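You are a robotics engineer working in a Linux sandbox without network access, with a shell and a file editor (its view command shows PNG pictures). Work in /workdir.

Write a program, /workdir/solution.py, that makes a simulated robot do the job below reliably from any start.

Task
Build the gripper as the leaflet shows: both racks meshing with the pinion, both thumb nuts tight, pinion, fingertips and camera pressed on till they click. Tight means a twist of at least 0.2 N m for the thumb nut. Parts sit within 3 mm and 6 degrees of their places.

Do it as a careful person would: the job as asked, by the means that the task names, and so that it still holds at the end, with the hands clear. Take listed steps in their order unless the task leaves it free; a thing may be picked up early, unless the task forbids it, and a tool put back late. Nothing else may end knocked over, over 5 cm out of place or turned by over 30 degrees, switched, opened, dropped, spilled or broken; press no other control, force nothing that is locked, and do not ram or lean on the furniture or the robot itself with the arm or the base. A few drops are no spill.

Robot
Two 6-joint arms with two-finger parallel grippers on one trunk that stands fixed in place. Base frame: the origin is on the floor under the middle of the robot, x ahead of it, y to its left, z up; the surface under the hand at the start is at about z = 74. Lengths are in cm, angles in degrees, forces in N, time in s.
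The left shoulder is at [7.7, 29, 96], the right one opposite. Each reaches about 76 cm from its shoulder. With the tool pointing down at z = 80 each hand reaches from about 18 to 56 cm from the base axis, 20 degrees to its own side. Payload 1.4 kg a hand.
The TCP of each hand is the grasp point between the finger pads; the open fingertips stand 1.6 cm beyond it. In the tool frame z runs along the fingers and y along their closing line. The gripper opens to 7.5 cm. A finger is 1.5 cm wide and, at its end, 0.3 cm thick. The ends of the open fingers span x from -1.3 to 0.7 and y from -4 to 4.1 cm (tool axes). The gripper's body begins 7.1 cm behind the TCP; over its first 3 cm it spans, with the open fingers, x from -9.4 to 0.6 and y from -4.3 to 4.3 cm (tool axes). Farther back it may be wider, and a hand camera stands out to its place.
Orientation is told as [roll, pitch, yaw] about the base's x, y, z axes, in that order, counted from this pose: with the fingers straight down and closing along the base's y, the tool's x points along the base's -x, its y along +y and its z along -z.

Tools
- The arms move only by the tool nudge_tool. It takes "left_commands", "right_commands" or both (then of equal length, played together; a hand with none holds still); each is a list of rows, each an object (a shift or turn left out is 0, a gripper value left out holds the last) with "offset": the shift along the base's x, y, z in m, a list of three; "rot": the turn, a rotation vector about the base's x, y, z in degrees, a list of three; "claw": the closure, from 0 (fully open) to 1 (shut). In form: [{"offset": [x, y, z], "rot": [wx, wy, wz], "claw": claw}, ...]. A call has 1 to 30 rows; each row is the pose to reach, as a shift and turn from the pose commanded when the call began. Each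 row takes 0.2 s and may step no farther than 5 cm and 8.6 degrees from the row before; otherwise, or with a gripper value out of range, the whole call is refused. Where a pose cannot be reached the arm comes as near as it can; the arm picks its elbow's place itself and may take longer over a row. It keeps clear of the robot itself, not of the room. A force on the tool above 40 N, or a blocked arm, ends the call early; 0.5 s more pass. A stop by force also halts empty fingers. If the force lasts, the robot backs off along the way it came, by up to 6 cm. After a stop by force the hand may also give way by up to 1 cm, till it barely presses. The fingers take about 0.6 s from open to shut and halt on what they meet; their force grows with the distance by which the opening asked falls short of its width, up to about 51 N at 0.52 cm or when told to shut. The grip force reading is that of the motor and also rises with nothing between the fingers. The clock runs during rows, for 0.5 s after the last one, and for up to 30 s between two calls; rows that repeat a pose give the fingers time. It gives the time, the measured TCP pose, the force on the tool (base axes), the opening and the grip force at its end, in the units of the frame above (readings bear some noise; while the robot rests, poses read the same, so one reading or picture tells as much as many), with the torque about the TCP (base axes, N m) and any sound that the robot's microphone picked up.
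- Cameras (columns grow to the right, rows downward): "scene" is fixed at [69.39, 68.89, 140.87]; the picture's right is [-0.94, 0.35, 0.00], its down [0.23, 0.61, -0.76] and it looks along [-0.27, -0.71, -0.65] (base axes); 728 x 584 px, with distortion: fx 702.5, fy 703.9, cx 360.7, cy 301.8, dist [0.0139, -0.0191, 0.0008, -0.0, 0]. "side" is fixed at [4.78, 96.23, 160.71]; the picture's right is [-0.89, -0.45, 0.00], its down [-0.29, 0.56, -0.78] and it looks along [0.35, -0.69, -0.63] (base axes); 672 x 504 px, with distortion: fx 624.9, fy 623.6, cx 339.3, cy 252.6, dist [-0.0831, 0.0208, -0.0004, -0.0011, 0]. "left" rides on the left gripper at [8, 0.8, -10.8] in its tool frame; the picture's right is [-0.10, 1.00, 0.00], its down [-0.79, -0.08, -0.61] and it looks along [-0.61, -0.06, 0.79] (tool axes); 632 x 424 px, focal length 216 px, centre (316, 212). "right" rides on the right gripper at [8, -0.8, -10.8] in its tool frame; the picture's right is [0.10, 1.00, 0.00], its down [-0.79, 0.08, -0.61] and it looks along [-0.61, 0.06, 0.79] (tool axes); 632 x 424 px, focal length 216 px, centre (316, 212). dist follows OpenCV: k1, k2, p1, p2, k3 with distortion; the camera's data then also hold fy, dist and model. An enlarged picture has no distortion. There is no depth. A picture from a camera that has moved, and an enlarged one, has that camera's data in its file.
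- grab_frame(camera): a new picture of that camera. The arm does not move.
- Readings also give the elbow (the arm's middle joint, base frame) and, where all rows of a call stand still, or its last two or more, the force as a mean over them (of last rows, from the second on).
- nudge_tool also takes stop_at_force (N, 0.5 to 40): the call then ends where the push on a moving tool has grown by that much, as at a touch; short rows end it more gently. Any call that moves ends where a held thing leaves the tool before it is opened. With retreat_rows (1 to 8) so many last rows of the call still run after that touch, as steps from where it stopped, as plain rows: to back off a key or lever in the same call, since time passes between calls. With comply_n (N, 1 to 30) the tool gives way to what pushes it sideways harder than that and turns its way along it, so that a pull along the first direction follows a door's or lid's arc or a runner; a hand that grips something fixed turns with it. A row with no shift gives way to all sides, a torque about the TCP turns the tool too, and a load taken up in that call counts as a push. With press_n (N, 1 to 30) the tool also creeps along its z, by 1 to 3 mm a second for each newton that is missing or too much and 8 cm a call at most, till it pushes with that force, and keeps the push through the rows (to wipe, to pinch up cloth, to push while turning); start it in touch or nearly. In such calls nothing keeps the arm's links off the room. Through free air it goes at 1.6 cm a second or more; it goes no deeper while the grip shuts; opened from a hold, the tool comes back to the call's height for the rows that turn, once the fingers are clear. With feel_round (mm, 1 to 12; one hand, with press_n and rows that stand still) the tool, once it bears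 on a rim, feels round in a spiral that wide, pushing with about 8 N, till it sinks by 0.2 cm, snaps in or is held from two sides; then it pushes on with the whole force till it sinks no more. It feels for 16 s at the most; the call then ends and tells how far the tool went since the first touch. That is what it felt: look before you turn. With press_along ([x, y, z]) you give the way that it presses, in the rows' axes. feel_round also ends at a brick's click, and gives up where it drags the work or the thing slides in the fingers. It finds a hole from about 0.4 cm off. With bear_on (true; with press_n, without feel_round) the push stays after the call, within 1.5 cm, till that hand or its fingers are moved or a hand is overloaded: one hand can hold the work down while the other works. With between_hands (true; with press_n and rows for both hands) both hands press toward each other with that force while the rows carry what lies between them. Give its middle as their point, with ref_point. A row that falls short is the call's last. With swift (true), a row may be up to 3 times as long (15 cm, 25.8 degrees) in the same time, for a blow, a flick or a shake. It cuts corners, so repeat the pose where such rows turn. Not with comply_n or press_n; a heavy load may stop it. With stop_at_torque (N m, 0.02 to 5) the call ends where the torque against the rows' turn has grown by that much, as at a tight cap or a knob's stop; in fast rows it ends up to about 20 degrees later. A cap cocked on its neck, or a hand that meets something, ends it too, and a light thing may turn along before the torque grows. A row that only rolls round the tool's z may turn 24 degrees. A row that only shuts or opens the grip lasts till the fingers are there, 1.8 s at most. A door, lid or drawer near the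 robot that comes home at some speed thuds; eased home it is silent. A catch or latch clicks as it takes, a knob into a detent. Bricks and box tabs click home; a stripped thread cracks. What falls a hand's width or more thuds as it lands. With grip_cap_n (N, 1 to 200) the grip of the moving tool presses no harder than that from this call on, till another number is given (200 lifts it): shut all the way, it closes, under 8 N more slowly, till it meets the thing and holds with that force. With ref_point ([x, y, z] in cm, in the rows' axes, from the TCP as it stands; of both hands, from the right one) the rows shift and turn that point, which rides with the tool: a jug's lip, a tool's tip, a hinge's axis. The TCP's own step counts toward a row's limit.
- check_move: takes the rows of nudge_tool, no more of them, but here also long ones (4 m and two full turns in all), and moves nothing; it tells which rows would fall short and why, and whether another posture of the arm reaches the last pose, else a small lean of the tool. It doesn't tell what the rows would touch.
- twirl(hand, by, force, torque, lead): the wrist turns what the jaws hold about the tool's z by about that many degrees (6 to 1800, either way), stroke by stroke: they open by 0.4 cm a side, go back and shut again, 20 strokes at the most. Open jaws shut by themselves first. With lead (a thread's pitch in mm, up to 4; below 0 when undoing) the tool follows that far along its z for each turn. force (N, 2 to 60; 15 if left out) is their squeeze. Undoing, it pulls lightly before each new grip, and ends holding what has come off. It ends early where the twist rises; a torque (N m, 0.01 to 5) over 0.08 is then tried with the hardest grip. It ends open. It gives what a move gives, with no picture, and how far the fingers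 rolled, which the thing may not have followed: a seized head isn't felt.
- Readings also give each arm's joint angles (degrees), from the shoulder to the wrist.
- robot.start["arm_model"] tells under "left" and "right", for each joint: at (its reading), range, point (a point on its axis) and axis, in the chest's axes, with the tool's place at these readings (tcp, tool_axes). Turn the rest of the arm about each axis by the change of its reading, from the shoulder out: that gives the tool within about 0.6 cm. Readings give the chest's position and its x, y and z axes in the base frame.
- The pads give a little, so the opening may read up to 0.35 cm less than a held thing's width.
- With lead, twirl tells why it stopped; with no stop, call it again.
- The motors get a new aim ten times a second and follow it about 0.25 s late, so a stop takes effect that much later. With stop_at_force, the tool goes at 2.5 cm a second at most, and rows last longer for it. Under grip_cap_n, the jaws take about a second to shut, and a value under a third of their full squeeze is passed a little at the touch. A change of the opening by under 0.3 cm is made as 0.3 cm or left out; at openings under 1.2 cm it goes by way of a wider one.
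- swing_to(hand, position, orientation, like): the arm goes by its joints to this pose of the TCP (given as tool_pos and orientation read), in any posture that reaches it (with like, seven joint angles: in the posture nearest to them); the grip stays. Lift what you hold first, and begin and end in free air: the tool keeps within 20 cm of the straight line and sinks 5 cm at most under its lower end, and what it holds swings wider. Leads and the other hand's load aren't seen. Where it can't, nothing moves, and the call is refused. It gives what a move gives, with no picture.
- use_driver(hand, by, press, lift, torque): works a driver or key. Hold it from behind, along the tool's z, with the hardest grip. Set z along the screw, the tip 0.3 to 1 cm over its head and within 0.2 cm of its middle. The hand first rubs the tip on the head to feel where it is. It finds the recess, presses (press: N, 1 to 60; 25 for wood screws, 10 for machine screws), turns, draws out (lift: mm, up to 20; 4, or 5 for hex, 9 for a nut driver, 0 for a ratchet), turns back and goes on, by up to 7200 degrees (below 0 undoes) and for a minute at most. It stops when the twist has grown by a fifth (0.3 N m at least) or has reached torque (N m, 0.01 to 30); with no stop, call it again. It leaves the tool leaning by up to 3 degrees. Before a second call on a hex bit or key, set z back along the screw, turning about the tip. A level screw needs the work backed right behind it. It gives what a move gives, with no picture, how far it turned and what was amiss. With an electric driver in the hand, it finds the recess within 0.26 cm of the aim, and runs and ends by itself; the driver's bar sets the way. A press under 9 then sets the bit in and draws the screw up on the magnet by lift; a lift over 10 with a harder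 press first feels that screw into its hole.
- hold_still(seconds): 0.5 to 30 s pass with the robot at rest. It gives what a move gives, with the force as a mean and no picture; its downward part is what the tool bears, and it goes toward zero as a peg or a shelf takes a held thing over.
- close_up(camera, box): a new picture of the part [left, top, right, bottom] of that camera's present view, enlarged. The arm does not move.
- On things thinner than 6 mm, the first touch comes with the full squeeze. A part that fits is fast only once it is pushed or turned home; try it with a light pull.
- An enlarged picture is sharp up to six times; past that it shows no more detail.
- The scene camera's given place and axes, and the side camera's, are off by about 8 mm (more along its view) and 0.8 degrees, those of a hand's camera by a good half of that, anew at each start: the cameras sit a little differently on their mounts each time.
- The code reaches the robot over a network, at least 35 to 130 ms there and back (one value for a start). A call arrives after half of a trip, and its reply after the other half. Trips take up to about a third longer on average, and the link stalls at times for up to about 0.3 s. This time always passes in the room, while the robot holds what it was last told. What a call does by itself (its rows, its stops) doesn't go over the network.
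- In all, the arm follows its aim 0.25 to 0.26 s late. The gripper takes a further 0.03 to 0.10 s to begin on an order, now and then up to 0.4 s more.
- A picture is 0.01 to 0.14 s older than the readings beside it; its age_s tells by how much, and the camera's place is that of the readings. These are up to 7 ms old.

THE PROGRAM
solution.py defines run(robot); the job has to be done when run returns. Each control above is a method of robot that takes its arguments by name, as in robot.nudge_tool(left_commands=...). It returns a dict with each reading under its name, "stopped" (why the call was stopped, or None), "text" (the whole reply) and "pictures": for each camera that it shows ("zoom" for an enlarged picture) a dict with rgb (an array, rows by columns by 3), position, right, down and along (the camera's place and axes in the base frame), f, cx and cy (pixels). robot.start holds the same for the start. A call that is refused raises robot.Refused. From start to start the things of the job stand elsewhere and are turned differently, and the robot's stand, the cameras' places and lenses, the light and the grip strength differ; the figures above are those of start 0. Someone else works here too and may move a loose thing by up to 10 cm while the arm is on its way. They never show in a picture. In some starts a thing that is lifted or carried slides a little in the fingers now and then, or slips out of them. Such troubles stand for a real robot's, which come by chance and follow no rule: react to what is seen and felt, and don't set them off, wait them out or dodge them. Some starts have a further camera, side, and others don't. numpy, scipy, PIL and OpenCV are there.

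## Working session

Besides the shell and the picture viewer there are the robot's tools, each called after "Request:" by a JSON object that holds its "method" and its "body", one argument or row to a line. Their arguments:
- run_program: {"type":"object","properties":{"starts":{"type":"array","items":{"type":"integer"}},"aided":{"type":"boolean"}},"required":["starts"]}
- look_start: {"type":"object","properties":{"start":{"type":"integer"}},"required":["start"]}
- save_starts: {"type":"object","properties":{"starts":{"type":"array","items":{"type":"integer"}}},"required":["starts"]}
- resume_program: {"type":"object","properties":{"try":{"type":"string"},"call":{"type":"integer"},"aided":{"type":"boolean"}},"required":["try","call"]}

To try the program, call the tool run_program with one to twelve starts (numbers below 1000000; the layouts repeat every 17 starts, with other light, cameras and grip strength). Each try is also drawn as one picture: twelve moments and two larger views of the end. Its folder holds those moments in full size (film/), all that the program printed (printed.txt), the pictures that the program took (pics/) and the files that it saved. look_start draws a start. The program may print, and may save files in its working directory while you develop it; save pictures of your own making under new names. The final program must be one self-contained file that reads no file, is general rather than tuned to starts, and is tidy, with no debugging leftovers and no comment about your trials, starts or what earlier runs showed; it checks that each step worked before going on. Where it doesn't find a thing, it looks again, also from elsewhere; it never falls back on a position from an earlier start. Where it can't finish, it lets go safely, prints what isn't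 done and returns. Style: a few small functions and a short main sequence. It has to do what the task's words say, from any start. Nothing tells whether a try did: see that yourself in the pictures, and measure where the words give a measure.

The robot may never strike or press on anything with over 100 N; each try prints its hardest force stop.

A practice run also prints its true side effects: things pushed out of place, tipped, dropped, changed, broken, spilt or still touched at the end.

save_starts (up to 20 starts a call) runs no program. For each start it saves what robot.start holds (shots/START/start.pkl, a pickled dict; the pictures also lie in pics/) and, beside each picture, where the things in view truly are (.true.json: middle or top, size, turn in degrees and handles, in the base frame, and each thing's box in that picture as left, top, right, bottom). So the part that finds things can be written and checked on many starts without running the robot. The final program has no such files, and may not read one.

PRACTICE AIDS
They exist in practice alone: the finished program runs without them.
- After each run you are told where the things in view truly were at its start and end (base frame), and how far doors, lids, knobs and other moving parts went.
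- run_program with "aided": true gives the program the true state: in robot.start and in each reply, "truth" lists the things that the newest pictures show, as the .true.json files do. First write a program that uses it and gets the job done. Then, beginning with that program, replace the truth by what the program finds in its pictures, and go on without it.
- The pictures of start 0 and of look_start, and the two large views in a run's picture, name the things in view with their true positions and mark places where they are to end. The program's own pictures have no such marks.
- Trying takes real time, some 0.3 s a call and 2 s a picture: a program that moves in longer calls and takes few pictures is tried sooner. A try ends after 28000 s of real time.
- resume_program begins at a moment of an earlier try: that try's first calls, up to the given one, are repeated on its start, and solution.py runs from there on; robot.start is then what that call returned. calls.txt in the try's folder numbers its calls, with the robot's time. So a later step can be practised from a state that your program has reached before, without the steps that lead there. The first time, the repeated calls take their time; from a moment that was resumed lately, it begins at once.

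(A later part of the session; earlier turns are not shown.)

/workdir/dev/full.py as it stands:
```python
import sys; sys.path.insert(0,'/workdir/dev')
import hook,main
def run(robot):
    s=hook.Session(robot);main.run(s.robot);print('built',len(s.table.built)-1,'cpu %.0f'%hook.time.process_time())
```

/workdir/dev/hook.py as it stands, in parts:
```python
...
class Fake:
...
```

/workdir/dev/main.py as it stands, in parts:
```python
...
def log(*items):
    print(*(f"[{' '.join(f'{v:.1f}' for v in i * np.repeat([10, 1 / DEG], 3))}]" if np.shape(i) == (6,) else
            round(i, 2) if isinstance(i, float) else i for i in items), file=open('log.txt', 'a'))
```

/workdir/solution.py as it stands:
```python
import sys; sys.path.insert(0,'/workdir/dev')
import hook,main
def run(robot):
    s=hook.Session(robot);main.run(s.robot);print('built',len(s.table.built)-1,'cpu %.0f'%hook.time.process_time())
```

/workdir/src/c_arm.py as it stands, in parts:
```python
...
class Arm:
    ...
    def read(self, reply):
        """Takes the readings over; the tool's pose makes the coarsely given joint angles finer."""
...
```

Request:
{"method": "run_program", "body": {
  "starts": [17,18,19,20,21,22,23,24],
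  "aided": true
}}

```text
start 17: the program ran to its end; ended at 1607 s after 633 calls; force stops 0; side effects: none; picture: runs/036_start17/film.png
truly, at the start (base frame, cm): gripper body middle [48.7, 13.7, 77.8], turned -6.0 degrees; servo middle [28.4, 26.9, 76.2], turned 175.0 degrees; ball bearing middle [43.9, 23.8, 75.5], turned -61.0 degrees; cover plate middle [42.3, -5.3, 75.7], turned 12.0 degrees; gear rack middle [62.2, 8.8, 76.4], turned 173.0 degrees; black spacer middle [62.6, 23.7, 75.1], turned 83.0 degrees; gripper finger middle [44.4, -17.9, 77.0], turned 67.0 degrees; gear rack middle [38.5, 37.7, 76.4], turned 85.0 degrees; black spacer middle [48.1, 28.9, 75.1], turned -94.0 degrees; gripper finger middle [56.6, -5.5, 77.0], turned 88.0 degrees; brass pinion middle [32.0, 0.2, 74.9], turned -159.0 degrees; thumb nut middle [34.0, 10.2, 74.6], turned -147.0 degrees; rubber fingertip middle [37.3, -14.3, 74.7], turned -119.0 degrees; thumb nut middle [63.0, -6.6, 74.6], turned 66.0 degrees; rubber fingertip middle [47.9, -31.1, 74.7], turned -46.0 degrees; wrist camera middle [38.3, 20.7, 74.8], turned 76.0 degrees
truly, at the end (base frame, cm): gripper body middle [34.5, -22.8, 78.7], turned 144.0 degrees; servo middle [30.1, -11.6, 76.2], turned 122.0 degrees; ball bearing middle [43.9, 23.8, 75.5], turned -61.0 degrees; cover plate middle [36.5, -23.9, 74.3], turned 12.0 degrees; gear rack middle [62.2, 8.8, 76.4], turned 173.0 degrees; black spacer middle [62.6, 23.7, 75.1], turned 83.0 degrees; gripper finger middle [44.2, -26.1, 77.0], turned 123.0 degrees; gear rack middle [38.5, 37.7, 76.4], turned 85.0 degrees; black spacer middle [48.1, 28.9, 75.1], turned -94.0 degrees; gripper finger middle [56.6, -5.5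, 77.0], turned 88.0 degrees; brass pinion middle [32.0, 0.2, 74.9], turned -159.0 degrees; thumb nut middle [31.6, 9.6, 74.6], turned -167.0 degrees; rubber fingertip middle [34.8, -28.5, 74.7], turned 55.0 degrees; thumb nut middle [63.0, -6.6, 74.6], turned 66.0 degrees; rubber fingertip middle [47.9, -31.1, 74.7], turned -46.0 degrees; wrist camera middle [38.3, 20.7, 74.8], turned 76.0 degrees
Not done, since the servo is not to be found: servo, pinion, bearing, rack, rack, spacer, spacer, cover, nut, nut, finger, finger, tip, tip, camera
built 0 cpu 177

start 18: the program ran to its end; ended at 2508 s after 1442 calls; force stops 2, the hardest at 43 N; side effects: none; picture: runs/036_start18/film.png
truly, at the start (base frame, cm): gripper body middle [42.8, 17.0, 77.8], turned -23.0 degrees; servo middle [57.5, 26.6, 76.2], turned -172.0 degrees; ball bearing middle [39.0, 35.4, 75.5], turned -63.0 degrees; cover plate middle [44.3, 2.2, 75.7], turned 10.0 degrees; gear rack middle [52.0, 33.6, 76.4], turned -144.0 degrees; black spacer middle [31.4, 4.0, 75.1], turned -82.0 degrees; gripper finger middle [50.6, -13.6, 77.0], turned -89.0 degrees; gear rack middle [27.7, 25.5, 76.4], turned -65.0 degrees; black spacer middle [53.9, 45.4, 75.1], turned -179.0 degrees; gripper finger middle [56.6, 11.3, 77.0], turned -57.0 degrees; brass pinion middle [49.5, 42.4, 74.9], turned -126.0 degrees; thumb nut middle [51.6, -8.4, 74.6], turned 66.0 degrees; rubber fingertip middle [40.1, -6.1, 74.7], turned -31.0 degrees; thumb nut middle [32.1, 18.8, 74.6], turned 87.0 degrees; rubber fingertip middle [62.5, -4.7, 74.7], turned -56.0 degrees; wrist camera middle [58.5, 35.1, 74.8], turned 56.0 degrees
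truly, at the end (base frame, cm): gripper body middle [42.4, 22.7, 77.8], turned 44.0 degrees; servo middle [42.5, 24.1, 76.7], turned 44.0 degrees; ball bearing middle [41.7, 23.4, 79.7], turned 13.0 degrees; cover plate middle [41.7, 23.4, 79.8], turned 44.0 degrees; gear rack middle [40.2, 24.4, 79.1], turned 44.0 degrees; black spacer middle [45.5, 27.0, 78.3], turned -150.0 degrees; gripper finger middle [28.7, 33.4, 77.4], turned 26.0 degrees; gear rack middle [43.2, 22.5, 79.1], turned -135.0 degrees; black spacer middle [38.0, 19.7, 78.3], turned -147.0 degrees; gripper finger middle [28.2, 35.8, 74.9], turned 133.0 degrees; brass pinion middle [41.7, 23.4, 79.3], turned -23.0 degrees; thumb nut middle [38.0, 19.7, 80.9], turned -136.0 degrees; rubber fingertip middle [29.9, 34.1, 74.8], turned -24.0 degrees; thumb nut middle [45.4, 27.0, 80.8], turned -39.0 degrees; rubber fingertip middle [29.9, 31.5, 76.5], turned 26.0 degrees; wrist camera middle [30.8, 29.4, 75.6], turned 21.0 degrees
Not done, since the body is not where it was: camera
built 14 cpu 167

start 19: the program crashed; ended at 330 s after 140 calls; force stops 0; side effects: none; picture: runs/036_start19/film.png
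truly, at the start (base frame, cm): gripper body middle [42.4, 6.4, 77.8], turned 95.0 degrees; servo middle [19.2, 18.3, 76.2], turned -134.0 degrees; ball bearing middle [31.4, 20.1, 75.5], turned -87.0 degrees; cover plate middle [37.6, -13.4, 75.7], turned 21.0 degrees; gear rack middle [37.7, 26.6, 76.4], turned -72.0 degrees; black spacer middle [22.4, -8.3, 75.1], turned -41.0 degrees; gripper finger middle [28.2, 4.6, 77.0], turned -169.0 degrees; gear rack middle [27.2, 15.8, 76.4], turned -179.0 degrees; black spacer middle [44.2, 32.2, 75.1], turned -70.0 degrees; gripper finger middle [35.1, -30.2, 77.0], turned 83.0 degrees; brass pinion middle [37.1, 16.9, 74.9], turned 140.0 degrees; thumb nut middle [22.5, 8.3, 74.6], turned 122.0 degrees; rubber fingertip middle [51.4, -12.7, 74.7], turned -119.0 degrees; thumb nut middle [28.3, -1.3, 74.6], turned -4.0 degrees; rubber fingertip middle [17.6, -4.4, 74.7], turned -50.0 degrees; wrist camera middle [50.6, -4.8, 74.8], turned -73.0 degrees
truly, at the end (base frame, cm): gripper body middle [38.8, 2.4, 77.8], turned 60.0 degrees; servo middle [19.2, 18.3, 76.2], turned -134.0 degrees; ball bearing middle [31.4, 20.1, 75.5], turned -87.0 degrees; cover plate middle [37.6, -13.4, 75.7], turned 21.0 degrees; gear rack middle [37.7, 26.6, 76.4], turned -72.0 degrees; black spacer middle [22.4, -8.3, 75.1], turned -41.0 degrees; gripper finger middle [28.2, 4.6, 77.0], turned -169.0 degrees; gear rack middle [27.2, 15.8, 76.4], turned -179.0 degrees; black spacer middle [44.2, 32.2, 75.1], turned -70.0 degrees; gripper finger middle [35.1, -30.2, 77.0], turned 83.0 degrees; brass pinion middle [37.1, 16.9, 74.9], turned 140.0 degrees; thumb nut middle [22.5, 8.3, 74.6], turned 122.0 degrees; rubber fingertip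 middle [51.4, -12.7, 74.7], turned -119.0 degrees; thumb nut middle [28.3, -1.3, 74.6], turned -4.0 degrees; rubber fingertip middle [17.6, -4.4, 74.7], turned -50.0 degrees; wrist camera middle [50.6, -4.8, 74.8], turned -73.0 degrees
Traceback (most recent call last):
  File "/workdir/dev/main.py", line 599, in anchor
    self.read(self.robot.swing_to(hand=self.side, position=self.aim[:3, 3].tolist(), orientation=angles.tolist()))
              ~~~~~~~~~~~~~~~~~~~^^^^^^^^^^^^^^^^^^^^^^^^^^^^^^^^^^^^^^^^^^^^^^^^^^^^^^^^^^^^^^^^^^^^^^^^^^^^^^^^
  File "/workdir/dev/hook.py", line 49, in g
    s.n+=1;r=f(**a);s.last=r;s.pics+=k in('close_up','grab_frame')
             ~^^^^^
Refused: it found no way there; nothing moved

During handling of the above exception, another exception occurred:

Traceback (most recent call last):
  File "solution.py", line 4, in run
    s=hook.Session(robot);main.run(s.robot);print('built',len(s.table.built)-1,'cpu %.0f'%hook.time.process_time())
                          ~~~~~~~~^^^^^^^^^
  File "/workdir/dev/main.py", line 1676, in run
    persist(table, build_in)
    ~~~~~~~^^^^^^^^^^^^^^^^^
  File "/workdir/dev/main.py", line 1661, in persist
    return step(table)
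  File "/workdir/dev/main.py", line 1629, in build_in
    arm = fetch(table, name, table.seat())
  File "/workdir/dev/main.py", line 1448, in fetch
    pick(table, arm, thing, grasp, width)
    ~~~~^^^^^^^^^^^^^^^^^^^^^^^^^^^^^^^^^
  File "/workdir/dev/main.py", line 1392, in pick
    table.travel(arm, raised(thing.T @ grasp, top + 3.0))
    ~~~~~~~~~~~~^^^^^^^^^^^^^^^^^^^^^^^^^^^^^^^^^^^^^^^^^
  File "/workdir/dev/main.py", line 856, in travel
    arm.follow(max(ways, key=lambda way: way[0])[1])
    ~~~~~~~~~~^^^^^^^^^^^^^^^^^^^^^^^^^^^^^^^^^^^^^^
  File "/workdir/dev/main.py", line 614, in follow
    self.play([path[0] + lead[0], *(path[1:] + lead), path[-1] + lead[-1], path[-1]], pace, **options)
    ~~~~~~~~~^^^^^^^^^^^^^^^^^^^^^^^^^^^^^^^^^^^^^^^^^^^^^^^^^^^^^^^^^^^^^^^^^^^^^^^^^^^^^^^^^^^^^^^^^
  File "/workdir/dev/main.py", line 587, in play
    self.anchor()
    ~~~~~~~~~~~^^
  File "/workdir/dev/main.py", line 601, in anchor
    except self.robot.Refused:
TypeError: catching classes that do not inherit from BaseException is not allowed

start 20: the program ran to its end; ended at 883 s after 480 calls; force stops 0; side effects: none; picture: runs/036_start20/film.png
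truly, at the start (base frame, cm): gripper body middle [29.1, -3.1, 77.8], turned -94.0 degrees; servo middle [23.4, 22.1, 76.2], turned -11.0 degrees; ball bearing middle [37.3, 13.3, 75.5], turned -68.0 degrees; cover plate middle [42.1, -6.7, 75.7], turned 34.0 degrees; gear rack middle [42.4, 21.3, 76.4], turned -175.0 degrees; black spacer middle [56.1, 12.3, 75.1], turned 57.0 degrees; gripper finger middle [56.9, -6.6, 77.0], turned -38.0 degrees; gear rack middle [46.6, 5.0, 76.4], turned -59.0 degrees; black spacer middle [39.8, 7.2, 75.1], turned -128.0 degrees; gripper finger middle [23.3, -21.5, 77.0], turned -14.0 degrees; brass pinion middle [21.3, 4.4, 74.9], turned -50.0 degrees; thumb nut middle [35.5, -23.9, 74.6], turned -3.0 degrees; rubber fingertip middle [55.6, -20.9, 74.7], turned -36.0 degrees; thumb nut middle [22.5, 14.2, 74.6], turned -106.0 degrees; rubber fingertip middle [35.6, -16.3, 74.7], turned -98.0 degrees; wrist camera middle [35.1, 18.9, 74.8], turned 2.0 degrees
truly, at the end (base frame, cm): gripper body middle [31.5, 2.0, 77.8], turned 79.0 degrees; servo middle [30.7, 3.1, 76.7], turned 79.0 degrees; ball bearing middle [37.3, 13.3, 75.5], turned -68.0 degrees; cover plate middle [42.1, -6.7, 75.7], turned 34.0 degrees; gear rack middle [42.4, 21.3, 76.4], turned -175.0 degrees; black spacer middle [56.1, 12.3, 75.1], turned 57.0 degrees; gripper finger middle [56.9, -6.6, 77.0], turned -38.0 degrees; gear rack middle [46.6, 5.0, 76.4], turned -59.0 degrees; black spacer middle [46.1, 12.5, 75.1], turned -131.0 degrees; gripper finger middle [23.3, -21.5, 77.0], turned -14.0 degrees; brass pinion middle [40.5, 1.2, 74.9], turned 145.0 degrees; thumb nut middle [35.5, -23.9, 74.6], turned -3.0 degrees; rubber fingertip middle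 [55.6, -20.9, 74.7], turned -36.0 degrees; thumb nut middle [22.5, 14.2, 74.6], turned -106.0 degrees; rubber fingertip middle [35.6, -16.3, 74.7], turned -98.0 degrees; wrist camera middle [35.1, 18.9, 74.8], turned 2.0 degrees
Not done, since the pinion does not go home: pinion, bearing, rack, rack, spacer, spacer, cover, nut, nut, finger, finger, tip, tip, camera
built 1 cpu 62

start 21: the program ran to its end; ended at 1476 s after 608 calls; force stops 1, the hardest at 40 N; side effects: none; picture: runs/036_start21/film.png
truly, at the start (base frame, cm): gripper body middle [41.0, 16.3, 77.8], turned 5.0 degrees; servo middle [46.1, 36.2, 76.2], turned -102.0 degrees; ball bearing middle [33.5, 28.0, 75.5], turned -115.0 degrees; cover plate middle [48.5, -5.4, 75.7], turned -29.0 degrees; gear rack middle [58.9, 11.4, 76.4], turned -71.0 degrees; black spacer middle [58.6, 18.8, 75.1], turned 150.0 degrees; gripper finger middle [29.0, 20.8, 77.0], turned -106.0 degrees; gear rack middle [45.3, 28.5, 76.4], turned -71.0 degrees; black spacer middle [49.6, 43.8, 75.1], turned 62.0 degrees; gripper finger middle [42.1, -18.9, 77.0], turned 40.0 degrees; brass pinion middle [64.0, 23.9, 74.9], turned 134.0 degrees; thumb nut middle [38.0, 8.4, 74.6], turned -108.0 degrees; rubber fingertip middle [52.7, -15.6, 74.7], turned 125.0 degrees; thumb nut middle [61.3, 0.5, 74.6], turned 75.0 degrees; rubber fingertip middle [64.0, -13.7, 74.7], turned -177.0 degrees; wrist camera middle [34.7, -0.6, 74.8], turned 37.0 degrees
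truly, at the end (base frame, cm): gripper body middle [40.6, 16.0, 77.8], turned 8.0 degrees; servo middle [28.0, 14.4, 76.2], turned 139.0 degrees; ball bearing middle [33.5, 28.0, 75.5], turned -115.0 degrees; cover plate middle [48.5, -5.4, 75.7], turned -29.0 degrees; gear rack middle [58.9, 11.4, 76.4], turned -71.0 degrees; black spacer middle [58.6, 18.8, 75.1], turned 150.0 degrees; gripper finger middle [29.0, 20.8, 77.0], turned -106.0 degrees; gear rack middle [45.3, 28.5, 76.4], turned -71.0 degrees; black spacer middle [49.6, 43.8, 75.1], turned 62.0 degrees; gripper finger middle [42.1, -18.9, 77.0], turned 40.0 degrees; brass pinion middle [28.8, 13.8, 78.8], turned 4.0 degrees; thumb nut middle [38.0, 8.4, 74.6], turned -108.0 degrees; rubber fingertip middle [52.7, -15.6, 74.7], turned 125.0 degrees; thumb nut middle [61.3, 0.5, 74.6], turned 75.0 degrees; rubber fingertip middle [64.0, -13.7, 74.7], turned -177.0 degrees; wrist camera middle [34.7, -0.6, 74.8], turned 37.0 degrees
Not done, since the pinion is not to be found: pinion, bearing, rack, rack, spacer, spacer, cover, nut, nut, finger, finger, tip, tip, camera
built 1 cpu 107

start 22: the program ran to its end; ended at 2109 s after 1302 calls; force stops 0; side effects: none; picture: runs/036_start22/film.png
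truly, at the start (base frame, cm): gripper body middle [28.7, 16.3, 77.8], turned -86.0 degrees; servo middle [32.6, 47.7, 76.2], turned -83.0 degrees; ball bearing middle [38.1, 27.1, 75.5], turned -87.0 degrees; cover plate middle [56.8, -0.8, 75.7], turned -5.0 degrees; gear rack middle [46.9, 33.5, 76.4], turned 83.0 degrees; black spacer middle [45.8, 10.5, 75.1], turned 36.0 degrees; gripper finger middle [56.9, 9.7, 77.0], turned 92.0 degrees; gear rack middle [45.5, 19.7, 76.4], turned 113.0 degrees; black spacer middle [53.0, 42.5, 75.1], turned -85.0 degrees; gripper finger middle [56.1, -17.1, 77.0], turned -91.0 degrees; brass pinion middle [38.3, 14.6, 74.9], turned -28.0 degrees; thumb nut middle [46.8, -21.6, 74.6], turned 170.0 degrees; rubber fingertip middle [48.3, -14.2, 74.7], turned -67.0 degrees; thumb nut middle [38.5, -4.9, 74.6], turned 93.0 degrees; rubber fingertip middle [45.2, -8.2, 74.7], turned -147.0 degrees; wrist camera middle [63.5, 30.7, 74.8], turned -96.0 degrees
truly, at the end (base frame, cm): gripper body middle [32.9, 1.0, 77.8], turned -142.0 degrees; servo middle [32.6, -0.3, 76.7], turned -142.0 degrees; ball bearing middle [33.4, 0.3, 79.7], turned 83.0 degrees; cover plate middle [33.5, 0.3, 79.8], turned 38.0 degrees; gear rack middle [35.1, -0.6, 79.1], turned -142.0 degrees; black spacer middle [29.3, -2.9, 78.3], turned -62.0 degrees; gripper finger middle [31.2, -0.5, 83.2], turned 38.0 degrees; gear rack middle [32.0, 1.4, 79.1], turned 38.0 degrees; black spacer middle [37.6, 3.4, 78.3], turned 87.0 degrees; gripper finger middle [36.0, 1.1, 83.2], turned -142.0 degrees; brass pinion middle [33.4, 0.3, 79.3], turned -165.0 degrees; thumb nut middle [37.6, 3.5, 81.4], turned 116.0 degrees; rubber fingertip middle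 [35.5, 1.8, 85.4], turned 38.0 degrees; thumb nut middle [29.3, -2.9, 81.4], turned 60.0 degrees; rubber fingertip middle [31.7, -1.1, 85.4], turned 38.0 degrees; wrist camera middle [31.0, 3.4, 77.4], turned 37.0 degrees
built 15 cpu 133

start 23: the program ran to its end; ended at 2086 s after 1244 calls; force stops 1, the hardest at 40 N; side effects: none; picture: runs/036_start23/film.png
truly, at the start (base frame, cm): gripper body middle [30.3, 6.5, 77.8], turned -85.0 degrees; servo middle [53.1, 33.3, 76.2], turned 71.0 degrees; ball bearing middle [38.5, 24.9, 75.5], turned -118.0 degrees; cover plate middle [44.7, -6.8, 75.7], turned 13.0 degrees; gear rack middle [47.5, 19.6, 76.4], turned -37.0 degrees; black spacer middle [50.6, 2.4, 75.1], turned 103.0 degrees; gripper finger middle [60.2, -19.5, 77.0], turned 18.0 degrees; gear rack middle [68.9, 34.1, 76.4], turned -20.0 degrees; black spacer middle [36.3, 16.3, 75.1], turned -167.0 degrees; gripper finger middle [60.6, -1.9, 77.0], turned -30.0 degrees; brass pinion middle [59.9, 17.9, 74.9], turned 100.0 degrees; thumb nut middle [37.4, -17.3, 74.6], turned -134.0 degrees; rubber fingertip middle [27.0, -12.4, 74.7], turned -116.0 degrees; thumb nut middle [64.0, 4.0, 74.6], turned -122.0 degrees; rubber fingertip middle [53.4, 6.5, 74.7], turned 9.0 degrees; wrist camera middle [44.3, 44.6, 74.8], turned 19.0 degrees
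truly, at the end (base frame, cm): gripper body middle [34.8, 4.5, 77.8], turned -128.0 degrees; servo middle [34.9, 3.1, 76.7], turned -128.0 degrees; ball bearing middle [35.5, 3.9, 79.7], turned -63.0 degrees; cover plate middle [35.6, 4.0, 79.8], turned -129.0 degrees; gear rack middle [33.8, 4.6, 79.1], turned 52.0 degrees; black spacer middle [38.8, 8.0, 78.3], turned -138.0 degrees; gripper finger middle [37.5, 5.0, 83.2], turned -127.0 degrees; gear rack middle [37.1, 3.1, 79.1], turned -128.0 degrees; black spacer middle [32.3, -0.1, 78.3], turned -162.0 degrees; gripper finger middle [33.3, 2.7, 83.2], turned 51.0 degrees; brass pinion middle [35.5, 3.9, 79.3], turned 97.0 degrees; thumb nut middle [32.3, -0.2, 81.4], turned 178.0 degrees; rubber fingertip middle [34.0, 2.2, 85.4], turned 52.0 degrees; thumb nut middle [38.8, 8.0, 80.8], turned 71.0 degrees; rubber fingertip middle [36.8, 5.6, 85.4], turned 53.0 degrees; wrist camera middle [32.4, 6.4, 77.4], turned 51.0 degrees
built 15 cpu 122

start 24: the program ran to its end; ended at 2872 s after 1452 calls; force stops 0; side effects: none; picture: runs/036_start24/film.png
truly, at the start (base frame, cm): gripper body middle [39.0, 20.5, 77.8], turned 119.0 degrees; servo middle [28.2, 40.9, 76.2], turned 92.0 degrees; ball bearing middle [27.2, 31.7, 75.5], turned -65.0 degrees; cover plate middle [36.2, 6.9, 75.7], turned -2.0 degrees; gear rack middle [46.7, 39.1, 76.4], turned 62.0 degrees; black spacer middle [38.5, 45.3, 75.1], turned -174.0 degrees; gripper finger middle [54.9, 15.6, 77.0], turned -87.0 degrees; gear rack middle [56.4, 37.1, 76.4], turned -87.0 degrees; black spacer middle [49.8, 23.1, 75.1], turned -166.0 degrees; gripper finger middle [57.1, -8.0, 77.0], turned -55.0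 degrees; brass pinion middle [40.1, 53.4, 74.9], turned 79.0 degrees; thumb nut middle [23.3, 23.2, 74.6], turned -121.0 degrees; rubber fingertip middle [39.9, -11.5, 74.7], turned -160.0 degrees; thumb nut middle [21.5, 18.0, 74.6], turned 17.0 degrees; rubber fingertip middle [31.5, -7.1, 74.7], turned -28.0 degrees; wrist camera middle [46.1, 31.9, 74.8], turned 101.0 degrees
truly, at the end (base frame, cm): gripper body middle [42.3, 21.1, 77.8], turned 80.0 degrees; servo middle [41.5, 22.3, 76.7], turned 81.0 degrees; ball bearing middle [41.4, 21.3, 79.7], turned 18.0 degrees; cover plate middle [41.3, 21.3, 79.8], turned -100.0 degrees; gear rack middle [43.2, 21.4, 79.1], turned -100.0 degrees; black spacer middle [40.5, 16.2, 78.3], turned 7.0 degrees; gripper finger middle [42.6, 23.4, 83.2], turned -101.0 degrees; gear rack middle [33.1, 17.6, 74.6], turned 120.0 degrees; black spacer middle [42.2, 26.4, 78.3], turned 172.0 degrees; gripper finger middle [39.9, 19.6, 83.2], turned 81.0 degrees; brass pinion middle [41.4, 21.3, 79.3], turned 148.0 degrees; thumb nut middle [42.3, 26.4, 80.8], turned 154.0 degrees; rubber fingertip middle [39.9, -11.5, 74.7], turned -160.0 degrees; thumb nut middle [40.5, 16.2, 80.8], turned 172.0 degrees; rubber fingertip middle [31.5, -7.1, 74.7], turned -28.0 degrees; wrist camera middle [46.1, 31.9, 74.8], turned 101.0 degrees
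Not done, since the finger is not to be found: finger, tip, tip, camera
built 11 cpu 220
```

```bash
cd /workdir; grep -v -E "identify|calibrate" runs/036_start22/log.txt | cut -c1-170 | sed -n 1,200p
```

```text
== body left 1 w 5.8 at [28. 16. 78.] lean -1 0
pick 0.76 [0.3 -0.4 0.5 0.1 -0.2 -0.3]
pick 0.79 [-0.0 -0.3 -0.2 -0.0 -0.0 -0.0]
settled [4.5 -2.3 0.5 -0.7 -1.1 -0.2]
TROUBLE the body is not in the hand call 106 t 233.0
== body right 1 w 5.8 at [28. 16. 78.] lean 12 10
pick 0.6 [-2.3 1.2 2.1 -0.5 0.4 2.0]
pick 0.68 [-0.6 -0.5 1.0 0.1 1.5 0.0]
settled [1.8 1.1 -6.2 -0.0 -0.4 -0.1]
held 0.69 0.69 [1.7 0.9 0.9 -1.4 0.1 0.3] gap -0.03 
held 0.64 0.64 [-1.7 -0.2 0.6 0.2 -3.0 -0.1] gap -0.03 
put [-5.6 -2.7 0.6 -1.0 1.2 0.3]
STEP 1 call 137 t 291.8 real 253 cpu 47
== servo left 1 w 2.0 at [33. 48. 76.] lean 1 0
pick 0.67 [-1.0 -1.9 1.2 -0.1 -0.2 -0.4]
pick 0.58 [1.1 -0.6 -0.3 0.1 -0.6 -0.5]
settled [1.2 0.1 0.2 0.3 -0.3 -0.1]
held 0.64 0.64 [-0.2 -0.2 0.2 0.3 0.1 0.1] gap -0.08 
held 0.54 0.66 [0.2 0.4 0.6 -0.4 -1.0 0.0] gap -0.11 
body 0.73 [0.3 -3.3 0.3 -0.1 0.2 0.0]
body 0.73 [1.2 0.3 0.0 -0.2 0.1 0.1]
enter (0, 0) 4 [0.4 -0.5 -0.0 -0.7 -0.0 0.0] gap 0.18 sunk 0.17 [1.2 -0.8 1.7 -0.9 -0.2 -0.0] 
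held 0.69 0.69 [1.1 0.4 0.3 -0.5 1.4 -0.2] gap -0.11 
body 0.72 [-0.3 -0.1 0.1 0.0 -0.1 -0.1]
enter (0, 0) 3 [-0.3 0.3 0.0 -0.3 -0.9 -0.0] gap 0.01 sunk 0.68 [1.2 -0.5 6.8 -0.6 -1.4 -0.1] 
down [-1.0 -0.1 -0.7 0.2 0.5 -0.1]
body 0.64 [-0.0 0.4 -0.1 0.0 -0.0 -0.0]
refit servo 0.69 [0.2 -0.1 -1.2 0.3 -0.6 -0.0]
refit servo 0.67 [0.5 -0.4 -0.0 0.1 -0.0 -0.1]
TRUE (0.99 0.04 foot 0.5 top 4.9 yaw 0 tilt 0) body [33.2, 0.9, 77.8] -139.0
STEP 2 call 171 t None real 289 cpu 49
== pinion left 2 w 2.7 at [38. 14. 75.] lean -1 0
pick 0.68 [-0.3 0.5 -1.4 -0.2 0.1 -0.0]
pick 0.7 [0.5 1.1 -0.5 -0.2 0.1 0.1]
settled [-0.8 0.6 0.7 0.1 -0.1 0.2]
held 0.68 0.68 [0.3 -0.2 -0.3 0.1 0.2 -0.1] gap -0.15 
held 0.68 0.68 [0.1 0.0 -0.2 -0.0 0.0 0.0] gap -0.15 
put [-5.6 -1.7 -3.7 -0.5 2.0 -0.2]
== pinion left 1 w 2.7 at [34. 37. 75.] lean 0 0
pick 0.7 [-1.0 1.6 -2.6 -0.1 0.1 -0.2]
pick 0.66 [0.2 0.8 -1.5 0.0 0.2 -0.0]
settled [1.3 1.2 -0.3 0.3 -0.2 -0.1]
held 0.7 0.7 [-0.1 -0.1 0.2 -0.4 0.0 0.1] gap -0.15 
held 0.71 0.71 [-0.0 0.0 0.1 -0.0 0.0 0.0] gap -0.15 
body 0.7 [0.9 0.4 -0.1 0.0 -0.1 0.3]
refit servo 0.69 [-0.1 -0.1 -0.0 0.0 0.0 0.1]
body 0.73 [-0.9 -0.3 -0.1 0.0 0.2 -0.1]
refit servo 0.73 [-0.0 -0.1 -0.0 0.0 0.0 0.1]
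enter (0, 0) 2 [0.1 -0.1 -0.0 -0.1 -0.2 0.1] gap 0.25 sunk 0.26 [1.5 -0.7 2.6 -0.4 -0.6 0.2] 
down [-1.5 0.7 2.2 0.4 0.6 -0.2]
press 19 [-2.1, 2.1, 20.3] 
pressed [-1.4 0.9 2.2 0.5 0.5 -0.2]
press 27 [0.9, -0.9, 27.8] 
pressed [-1.2 0.7 1.8 0.7 0.8 -0.2]
press 34 [2.4, -2.5, 28.3] 
pressed [-0.2 0.5 -8.7 0.9 0.8 -0.1]
TROUBLE the pinion does not go home call 212 t 400.3
held 0.15 0.76 [-1.7 -0.0 -8.4 0.0 -23.0 1.9] gap -0.15 
put [-1.0 -4.2 7.3 0.0 0.1 -0.7]
== pinion right 1 w 2.7 at [44. -2. 75.] lean 0 0
pick 0.74 [-0.4 -2.7 -1.1 0.2 0.1 -0.2]
pick 0.67 [0.1 -0.3 -0.4 0.3 0.1 0.0]
settled [1.3 -1.3 -1.2 0.2 -0.4 -0.1]
held 0.64 0.64 [-0.0 0.1 -0.1 -0.2 0.5 -0.1] gap -0.15 
held 0.7 0.7 [0.1 -0.0 -0.1 0.1 -0.0 0.0] gap -0.15 
body 0.68 [-2.1 3.4 0.9 1.0 0.0 0.4]
refit servo 0.66 [-0.3 -0.1 -0.0 -0.1 -0.0 -0.2]
body 0.67 [-0.1 0.0 -0.1 0.1 -0.0 0.0]
refit servo 0.61 [-0.1 -0.1 -0.0 -0.0 0.0 -0.1]
enter (0, 0) 5 [-0.4 0.6 0.2 -0.0 -0.7 -0.1] gap 0.28 sunk 0.24 [0.5 1.2 2.4 0.2 -1.0 -0.0] 
down [-0.5 -1.2 2.4 -0.2 1.0 0.0]
press 19 [-1.5, -0.1, 19.3] 
pressed [-0.7 -0.4 2.1 -0.2 0.9 0.1]
press 27 [-0.5, -1.4, 26.4] 
pressed [-1.5 0.1 -0.6 -0.4 1.1 0.2]
press 34 [0.4, 0.3, 29.1] 
pressed [-0.9 -1.8 -5.6 -1.2 1.5 -0.1]
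TROUBLE the pinion does not go home call 257 t 475.2
held 0.29 0.67 [-1.1 -0.0 -4.1 0.2 -12.8 -0.4] gap -0.15 
put [-2.6 -3.2 1.3 -0.7 0.2 -0.1]
== pinion left 2 w 2.7 at [44. -1. 75.] lean 1 0
pick 0.83 [1.0 -1.4 0.8 0.1 0.0 -0.3]
pick 0.8 [-0.7 -0.7 -0.2 0.1 0.0 -0.0]
settled [0.3 0.3 1.0 -0.1 -0.2 0.1]
held 0.66 0.66 [-0.6 -0.3 0.2 0.1 0.5 0.1] gap -0.15 
held 0.68 0.68 [0.0 0.0 0.0 0.1 0.0 0.0] gap -0.15 
put [-5.3 -1.9 -3.7 -0.5 1.4 -0.3]
== pinion left 1 w 2.7 at [34. 37. 75.] lean 0 -1
pick 0.69 [-1.1 0.9 -2.7 -0.1 0.1 -0.4]
pick 0.66 [0.1 1.0 -1.3 0.0 0.2 -0.1]
settled [0.9 1.0 -0.2 0.3 -0.3 0.0]
held 0.7 0.7 [0.1 -0.1 0.3 -0.5 0.1 0.0] gap -0.15 
held 0.69 0.69 [-0.2 -0.0 0.4 -0.1 0.1 -0.1] gap -0.15 
body 0.71 [3.7 -3.3 0.3 -1.0 -0.4 -0.6]
refit servo 0.73 [0.1 0.8 0.0 -0.1 0.0 0.1]
body 0.75 [0.1 0.1 -0.1 0.0 0.2 0.0]
refit servo 0.5 [-0.1 -0.0 -0.0 -0.0 0.0 -0.1]
enter (0, 0) 2 [0.2 -0.3 -0.0 -1.2 0.1 0.0] gap 0.25 sunk 0.28 [1.4 -0.4 2.8 -1.5 -0.0 0.1] 
down [-1.4 0.4 2.0 1.5 0.0 -0.1]
press 19 [0.6, -1.1, 21.7] 
pressed [-0.9 0.7 1.6 1.5 0.1 -0.1]
press 27 [1.7, -2.3, 24.0] 
pressed [-1.9 0.8 -7.3 2.2 0.2 -0.2]
press 34 [-0.2, -0.8, 32.0] 
pressed [-0.2 2.5 -7.6 2.3 0.2 -0.0]
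TROUBLE the pinion does not go home call 315 t 580.0
held 0.18 0.93 [-1.0 0.1 -9.1 0.8 -31.5 -2.9] gap -0.15 
put [1.6 1.2 6.6 -0.3 0.4 0.7]
== pinion right 1 w 2.7 at [45. -1. 75.] lean 1 0
pick 0.73 [-2.3 -0.0 -1.3 -0.2 -0.1 0.5]
pick 0.67 [-1.2 1.0 -0.5 -0.2 -0.2 -0.1]
settled [-0.9 0.2 -1.1 -0.2 -0.2 0.2]
held 0.63 0.63 [0.6 0.2 -0.4 0.3 0.4 0.1] gap -0.15 
held 0.65 0.65 [-0.1 0.0 0.1 -0.1 0.1 -0.0] gap -0.15 
body 0.74 [-2.7 1.7 0.3 0.5 -0.2 0.5]
refit servo 0.69 [-0.2 -0.2 -0.0 0.1 -0.0 0.1]
body 0.73 [-0.9 1.0 0.2 0.2 0.0 -0.0]
refit servo 0.64 [-0.1 -0.0 -0.0 0.0 0.0 0.1]
enter (0, 0) 3 [-0.3 -0.2 -0.0 0.2 -0.8 0.0] gap 0.31 sunk 0.26 [0.9 0.9 2.6 0.6 -1.1 -0.0] 
down [-0.9 -0.9 2.2 -0.6 1.1 0.0]
press 19 [-3.6, -1.8, 19.3] 
pressed [-0.5 -1.3 1.9 -0.6 1.2 -0.1]
press 27 [0.3, -0.9, 27.0] 
pressed [0.2 -1.6 1.6 -0.6 1.3 -0.1]
press 34 [1.4, 2.0, 28.5] 
pressed [-2.7 0.1 -5.6 -1.0 1.5 0.5]
TROUBLE the pinion does not go home call 373 t 677.8
held 0.3 0.64 [-0.9 0.0 -3.6 0.0 -9.1 1.8] gap -0.15 
put [-1.0 -2.4 1.0 -0.5 -0.1 -0.0]
== pinion right 1 w 2.7 at [44. -1. 75.] lean -1 1
pick 0.07 [-5.5 4.4 -0.1 -0.0 -0.0 0.1]
TROUBLE the pinion is not where it was call 407 t None
== pinion left 1 w 2.7 at [47.  6. 75.] lean 0 -1
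pick 0.78 [0.1 -1.5 -1.0 0.1 -0.1 -0.2]
pick 0.72 [-0.6 -1.6 -1.0 0.2 -0.2 -0.0]
settled [0.8 -0.1 -1.2 -0.4 -0.2 0.1]
held 0.28 0.74 [-1.7 -0.2 -0.9 -0.2 0.2 0.1] gap -0.15 
held 0.69 0.69 [-0.2 -0.0 0.2 -0.0 0.0 -0.0] gap -0.15 
body 0.75 [1.1 -2.6 -1.0 -0.4 0.2 -0.6]
refit servo 0.71 [0.2 0.0 -0.0 -0.1 0.1 -0.2]
body 0.73 [-0.2 -0.4 0.0 -0.2 0.2 -0.1]
refit servo 0.66 [-0.0 -0.0 -0.0 -0.0 -0.0 -0.2]
enter (0, 0) 3 [0.3 -0.5 -0.1 -0.5 -0.5 0.1] gap 0.18 sunk 0.22 [1.1 -1.8 2.2 -0.8 -0.8 0.0] 
down [-1.1 0.5 2.7 0.5 0.4 -0.1]
press 19 [1.9, -1.3, 19.3] 
pressed [-1.5 0.6 2.6 0.5 0.5 -0.1]
press 27 [0.7, -0.9, 22.8] 
pressed [-4.0 4.7 -4.4 1.7 1.5 -0.1]
press 34 [2.2, -1.5, 30.0] 
pressed [-4.7 4.6 -4.7 2.0 1.8 -0.2]
TROUBLE the pinion does not go home call 464 t 852.0
held 0.13 0.66 [-2.1 -0.2 -4.2 1.3 -28.4 -0.5] gap -0.15 
put [-2.1 -5.3 4.7 -0.0 0.4 -0.7]
== pinion right 1 w 2.7 at [44. -1. 75.] lean 1 0
pick 0.76 [-2.8 -0.2 -1.1 -0.1 -0.2 0.5]
pick 0.71 [-1.4 1.0 -0.3 -0.1 -0.3 0.0]
settled [-1.9 0.6 -1.2 -0.3 0.4 -0.0]
held 0.65 0.65 [0.2 0.0 -0.4 0.4 0.7 0.0] gap -0.15 
held 0.7 0.7 [0.0 0.0 -0.1 -0.1 0.0 -0.0] gap -0.15 
body 0.67 [-2.0 2.3 1.0 0.3 -0.2 0.6]
refit servo 0.62 [0.3 -0.1 -0.0 0.0 0.1 0.1]
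body 0.67 [0.5 0.8 -0.5 0.1 -0.0 0.1]
refit servo 0.6 [0.1 -0.1 -0.0 0.0 0.0 0.0]
enter (0, 0) 5 [-0.6 -0.5 0.1 0.3 -0.7 0.0] gap 0.55 sunk 0.32 [0.3 0.2 3.2 0.5 -0.9 -0.0] 
down [-0.3 -0.2 1.6 -0.5 0.9 0.0]
press 19 [1.8, 2.0, 17.3] 
pressed [0.6 0.5 -2.0 -0.6 0.8 0.1]
#520 stopped: None heard: snap
press 27 [-0.6, -0.8, 25.4] snap
pressed [0.7 0.7 -3.4 -1.0 1.2 0.1]
body 0.71 [-0.0 -0.4 0.5 -0.2 0.1 -0.0]
refit pinion 0.76 [-1.3 -0.3 -2.5 -0.1 -0.8 0.1]
refit pinion 0.75 [-0.1 -0.1 -0.0 0.0 -0.0 -0.0]
TRUE (0.07 0.05 foot 4.4 top 6.2 yaw -22 tilt 0) body [33.2, 0.9, 77.8] -139.0
STEP 3 call 525 t None real 696 cpu 68
== bearing left 1 w 2.2 at [38. 27. 75.] lean -1 0
pick 0.76 [-0.3 -1.9 0.1 0.0 -0.0 0.0]
pick 0.6 [-0.2 -0.4 -0.1 -0.0 0.0 0.0]
settled [-0.3 -0.9 -0.7 0.0 -0.1 -0.0]
held 0.6 0.6 [-0.8 -0.0 0.4 0.3 -1.5 -0.0] gap -0.13 
held 0.59 0.59 [-0.0 -0.0 -0.0 0.4 0.1 0.0] gap -0.13 
body 0.71 [3.9 -1.2 -0.9 -0.4 -0.1 -0.4]
refit pinion 0.63 [-0.0 -0.2 -0.0 -0.0 0.0 0.2]
body 0.7 [-0.2 -0.3 -0.0 0.2 -0.0 -0.0]
refit pinion 0.56 [-0.1 -0.0 -0.0 0.0 -0.0 0.0]
enter (0, 0) 3 [-0.1 0.4 0.1 -0.9 -0.1 0.1] gap 0.43 sunk 0.17 [0.5 0.1 1.7 -1.0 -0.2 0.2] 
held 0.61 0.61 [0.2 0.0 -0.2 0.1 -0.0 0.0] gap -0.13 
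body 0.7 [-1.4 -1.2 0.4 0.0 0.0 -0.2]
refit pinion 0.51 [-0.1 -0.1 -0.0 0.0 -0.0 -0.3]
enter (0, 0) 2 [-0.2 -0.4 -0.1 -0.4 -0.8 -0.5] gap -0.12 sunk 0.28 [-0.1 -1.2 2.8 -0.8 -0.9 -0.5] 
held 0.62 0.62 [0.1 -0.0 -0.1 0.3 0.3 0.0] gap -0.13 
body 0.71 [0.5 0.5 0.1 0.0 0.0 0.1]
refit pinion 0.48 [-0.0 -0.0 -0.0 0.0 -0.0 0.2]
enter (1, 0) 1 [-0.1 -0.2 -0.1 -0.9 -0.8 -0.1] gap 0.02 sunk 0.72 [0.9 -0.8 7.2 -1.4 -1.1 -0.0] 
down [-0.8 1.5 0.8 1.4 1.1 0.0]
body 0.71 [-0.1 0.8 -0.2 0.8 0.6 0.0]
refit bearing 0.7 [-0.1 0.0 0.5 1.5 -1.0 1.1]
TRUE (0.07 0.05 foot 5.4 top 6.1 yaw -135 tilt 0) body [33.2, 0.9, 77.8] -139.0
STEP 4 call 561 t None real 736 cpu 70
== rack left 2 w 0.81 at [45. 19. 76.] lean -1 0
```

```bash
cd /workdir && cat > dev/st1.py <<'E'
import sys,glob,re,collections
R=collections.defaultdict(list);En=collections.defaultdict(list)
for f in sorted(sum((glob.glob(f'/workdir/runs/{a}_*/log.txt') for a in sys.argv[1:]),[])):
    L=open(f).read().split('\n');n=0
    for i,l in enumerate(L):
        if l.startswith('=='): name=l.split()[1];n=0
        if l.startswith('enter'): n+=1
        if l.startswith('TRUE'):
            En[name].append(n)
            r=[x for x in L[i-2:i] if x.startswith('refit '+name)]
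            if r and name!='nut': R[name].append(r[0].split('[')[1].split()[2])
        if l.startswith('TROUBLE') and n: En[name].append(-n);n=0
for k in En: print(k,'pecks',En[k],'refit z',' '.join(R[k]))
E
python3 dev/st1.py 036; for s in 17 18 19 20 21 22 23 24; do echo "-- $s"; grep -E "TROUBLE|stopped: [^N]|tighten|travel" runs/036_start$s/log.txt | cut -c1-200; done; cd dev; python3 -c "
from hook import *
for s in range(17):
    P=Fake(s).start['pictures'];print(s,[(k,np.round(P[k]['position']).tolist(),round(P[k]['f'])) for k in P if k in('scene','side')])"
```

```text
servo pecks [-1, 2, 1, 2, 2, 1, 1] refit z -0.1 -0.7 -0.9 -1.2 -0.3 0.7
pinion pecks [-1, 1, -1, -1, -1, -1, -1, -1, -1, -1, -1, -1, -1, -1, 1, -1, 1, -1, -1, -1, -1, -1, 4] refit z -2.3 -2.5 -2.0 -0.8
bearing pecks [1, 3, 4, 1] refit z 0.5 0.5 -0.1 0.2
rack pecks [1, 1, 1, 5, -1, 1, 1, 1, 1] refit z -0.5 -0.6 -1.2 0.3 -1.5 -0.6 -0.8 0.1
spacer pecks [1, 1, 1, 1, 1, 6, 1, 1] refit z 0.7 0.4 -0.2 -0.0 0.3 0.5 -0.6 0.4
cover pecks [2, 2, -1, 1, 1] refit z 0.0 0.0 0.0 0.2
nut pecks [2, -1, -1, -1, -2, 1, 1, -1] refit z 
finger pecks [1, 1, 1, -9, -9, 1, 1, -1, 1, -1, 1, -1] refit z -0.7 -0.6 -0.1 -0.9 0.0 -2.2 0.1
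tip pecks [1, -1, 1, 1, 1, -1, 1, 1] refit z 0.7 -0.7 -0.9 -0.0 0.1 -1.0
camera pecks [-2, -1, -1, 1, 1] refit z 0.4 0.5
-- 17
TROUBLE the servo does not go home call 196 t 404.1
TROUBLE the servo is not to be found call 310 t None
TROUBLE the servo is not to be found call 417 t None
TROUBLE the servo is not to be found call 469 t None
TROUBLE the servo is not to be found call 521 t None
TROUBLE the servo is not to be found call 581 t None
TROUBLE the servo is not to be found call 629 t None
-- 18
TROUBLE the pinion does not go home call 184 t 353.9
tighten -35.37 [-0.09, 0.13, -0.07] [0.05, 0.5, 0.14] 59.2 None (5.26 -0.02 foot 6.2 top 7.5 yaw 7 tilt 0) body [42.3, 17.0, 77.8] -23.0
#573 stopped: stopped in row 5 (left hand): the torque grew by the amount asked; the commanded pose is now the measured one heard: None
tighten -1.7 [-0.06, 0.15, -0.03] [0.05, -0.29, 0.05] 59.2 stopped in row 5 (left hand): the torque grew by the amount asked; the commanded pose is now the measured one (5.20 0.03 foot 6.2 top 7.5 yaw
TROUBLE the body is not where it was call 717 t None
TROUBLE the finger is not in the hand call 731 t 1227.0
#932 stopped: stopped in row 4 (right hand): the force on the tool passed its limit at 40 N (the readings are from after the stop); the commanded pose is now the measured one heard: None
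TROUBLE the right arm was stopped: stopped in row 4 (right hand): the force on the tool passed its limit at 40 N (the readings are from after the stop); the commanded pose is now the measured one call
TROUBLE the tip does not go home call 1012 t 1705.4
TROUBLE the camera is not where it was call 1062 t None
TROUBLE the body is not where it was call 1160 t None
TROUBLE the body is not where it was call 1197 t None
#1284 stopped: stopped in row 6 (left hand): the force on the tool passed its limit at 43 N (the readings are from after the stop); the commanded pose is now the measured one heard: None
TROUBLE the left arm was stopped: stopped in row 6 (left hand): the force on the tool passed its limit at 43 N (the readings are from after the stop); the commanded pose is now the measured one call 1
TROUBLE the camera is not where it was call 1320 t None
TROUBLE the camera is not where it was call 1368 t None
TROUBLE the body is not where it was call 1431 t None
-- 19
TROUBLE the left arm was stopped: out of reach call 123 t 281.8
-- 20
TROUBLE the left arm was stopped: out of reach call 212 t 424.5
TROUBLE the pinion does not go home call 257 t 493.4
TROUBLE the right arm was stopped: out of reach call 299 t 563.8
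TROUBLE the pinion is not in the hand call 342 t 649.2
TROUBLE the pinion does not go home call 405 t 756.7
TROUBLE the left arm cannot reach call 409 t None
TROUBLE the pinion does not go home call 468 t 855.0
-- 21
TROUBLE the pinion does not go home call 191 t 371.8
#237 stopped: stopped in row 6 (left hand): the force on the tool passed its limit at 40 N (the readings are from after the stop); the commanded pose is now the measured one heard: snap
TROUBLE the left arm was stopped: stopped in row 6 (left hand): the force on the tool passed its limit at 40 N (the readings are from after the stop); the commanded pose is now the measured one call 2
TROUBLE the pinion is not to be found call 362 t None
TROUBLE the pinion is not to be found call 429 t None
TROUBLE the pinion is not to be found call 495 t None
TROUBLE the pinion is not to be found call 543 t None
TROUBLE the pinion is not to be found call 604 t None
-- 22
TROUBLE the body is not in the hand call 106 t 233.0
TROUBLE the pinion does not go home call 212 t 400.3
TROUBLE the pinion does not go home call 257 t 475.2
TROUBLE the pinion does not go home call 315 t 580.0
TROUBLE the pinion does not go home call 373 t 677.8
TROUBLE the pinion is not where it was call 407 t None
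TROUBLE the pinion does not go home call 464 t 852.0
TROUBLE the right arm cannot reach call 801 t 1358.7
TROUBLE the right arm cannot reach call 828 t 1396.4
TROUBLE the finger does not go in call 957 t 1559.7
TROUBLE the finger does not go in call 1045 t 1679.9
TROUBLE the body is not where it was call 1234 t None
-- 23
TROUBLE the pinion does not go home call 195 t 388.6
TROUBLE the pinion is not where it was call 215 t None
TROUBLE the rack does not go home call 336 t 610.2
TROUBLE the cover does not go home call 545 t 917.5
#568 stopped: stopped in row 4 (left hand): the force on the tool passed its limit at 40 N (the readings are from after the stop); the commanded pose is now the measured one heard: None
TROUBLE the left arm was stopped: stopped in row 4 (left hand): the force on the tool passed its limit at 40 N (the readings are from after the stop); the commanded pose is now the measured one call 5
#596 stopped: stopped in row 7 (left hand): the held thing left the tool; the commanded pose is now the measured one heard: None
TROUBLE the left arm was stopped: stopped in row 7 (left hand): the held thing left the tool; the commanded pose is now the measured one call 596 t 1025.0
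TROUBLE the right arm cannot reach call 674 t 1140.2
tighten -35.85 [0.16, 0.4, -0.04] [0.3, 0.39, 0.07] 56.9 None (5.15 0.05 foot 6.7 top 8.0 yaw -53 tilt 0) (-5.19 0.03 foot 6.3 top 7.6 yaw -161 tilt 0) body [34.9, 4.4, 77.8] -132.0
tighten -35.95 [0.12, 0.0, 0.0] [0.09, -0.03, 0.13] 57.3 None (5.20 0.02 foot 6.7 top 8.0 yaw -53 tilt 0) (-5.32 -0.06 foot 6.2 top 7.5 yaw 0 tilt 0) body [34.8, 4.4, 77.8] -130.0
#865 stopped: stopped in row 5 (left hand): the torque grew by the amount asked; the commanded pose is now the measured one heard: None
tighten -0.81 [0.05, 0.21, -0.02] [0.13, -0.16, -0.01] 56.8 stopped in row 5 (left hand): the torque grew by the amount asked; the commanded pose is now the measured one (5.24 -0.03 foot 6.7 top 8.0 y
TROUBLE the finger does not go home call 962 t 1607.5
TROUBLE the tip does not go home call 1070 t 1793.7
-- 24
TROUBLE the pinion does not go home call 179 t 346.8
TROUBLE the pinion does not go home call 236 t 429.0
TROUBLE the pinion does not go home call 287 t 520.1
TROUBLE the pinion does not go home call 346 t 620.2
TROUBLE the pinion does not go home call 405 t 720.4
#750 stopped: stopped in row 28 (left hand): the torque grew by the amount asked; the commanded pose is now the measured one heard: None
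tighten -31.66 [-0.18, -0.25, 0.02] [-0.03, -0.17, 0.05] 53.9 stopped in row 28 (left hand): the torque grew by the amount asked; the commanded pose is now the measured one (5.25 -0.06 foot 6.2 top 7.
TROUBLE the left arm was stopped: out of reach call 756 t 1244.3
TROUBLE the body is not where it was call 923 t None
TROUBLE the finger does not go home call 949 t 1578.7
TROUBLE the finger does not sit in its place call 1048 t None
TROUBLE the finger is not to be found call 1112 t None
TROUBLE the finger is not to be found call 1181 t None
TROUBLE the finger is not to be found call 1244 t None
TROUBLE the finger is not to be found call 1310 t None
TROUBLE the finger is not to be found call 1378 t None
TROUBLE the finger is not to be found call 1447 t None
0 [('scene', [69.0, 69.0, 141.0], 702), ('side', [5.0, 96.0, 161.0], 625)]
1 [('scene', [61.0, 74.0, 144.0], 637), ('side', [1.0, 95.0, 166.0], 625)]
2 [('scene', [58.0, 56.0, 154.0], 601), ('side', [16.0, -23.0, 174.0], 599)]
3 [('scene', [74.0, 48.0, 147.0], 684), ('side', [16.0, -8.0, 176.0], 425)]
4 [('scene', [77.0, 79.0, 139.0], 701), ('side', [9.0, -54.0, 189.0], 625)]
5 [('scene', [37.0, 79.0, 149.0], 574), ('side', [10.0, -18.0, 206.0], 625)]
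6 [('scene', [4.0, 73.0, 148.0], 652), ('side', [80.0, 66.0, 148.0], 523)]
7 [('scene', [6.0, 80.0, 142.0], 659), ('side', [60.0, 94.0, 183.0], 625)]
8 [('scene', [64.0, 99.0, 175.0], 800), ('side', [12.0, -65.0, 139.0], 623)]
9 [('scene', [-10.0, 100.0, 159.0], 800), ('side', [72.0, 52.0, 161.0], 558)]
10 [('scene', [12.0, 99.0, 144.0], 706), ('side', [69.0, -34.0, 144.0], 510)]
11 [('scene', [5.0, -71.0, 136.0], 800), ('side', [60.0, 77.0, 139.0], 581)]
12 [('scene', [50.0, 99.0, 182.0], 800), ('side', [24.0, 37.0, 180.0], 566)]
13 [('scene', [33.0, 80.0, 188.0], 800), ('side', [26.0, 88.0, 118.0], 574)]
14 [('scene', [40.0, 84.0, 143.0], 627), ('side', [58.0, -38.0, 154.0], 540)]
15 [('scene', [23.0, 80.0, 137.0], 666), ('side', [66.0, -72.0, 153.0], 625)]
16 [('scene', [-8.0, 88.0, 175.0], 800), ('side', [68.0, 89.0, 175.0], 625)]
```

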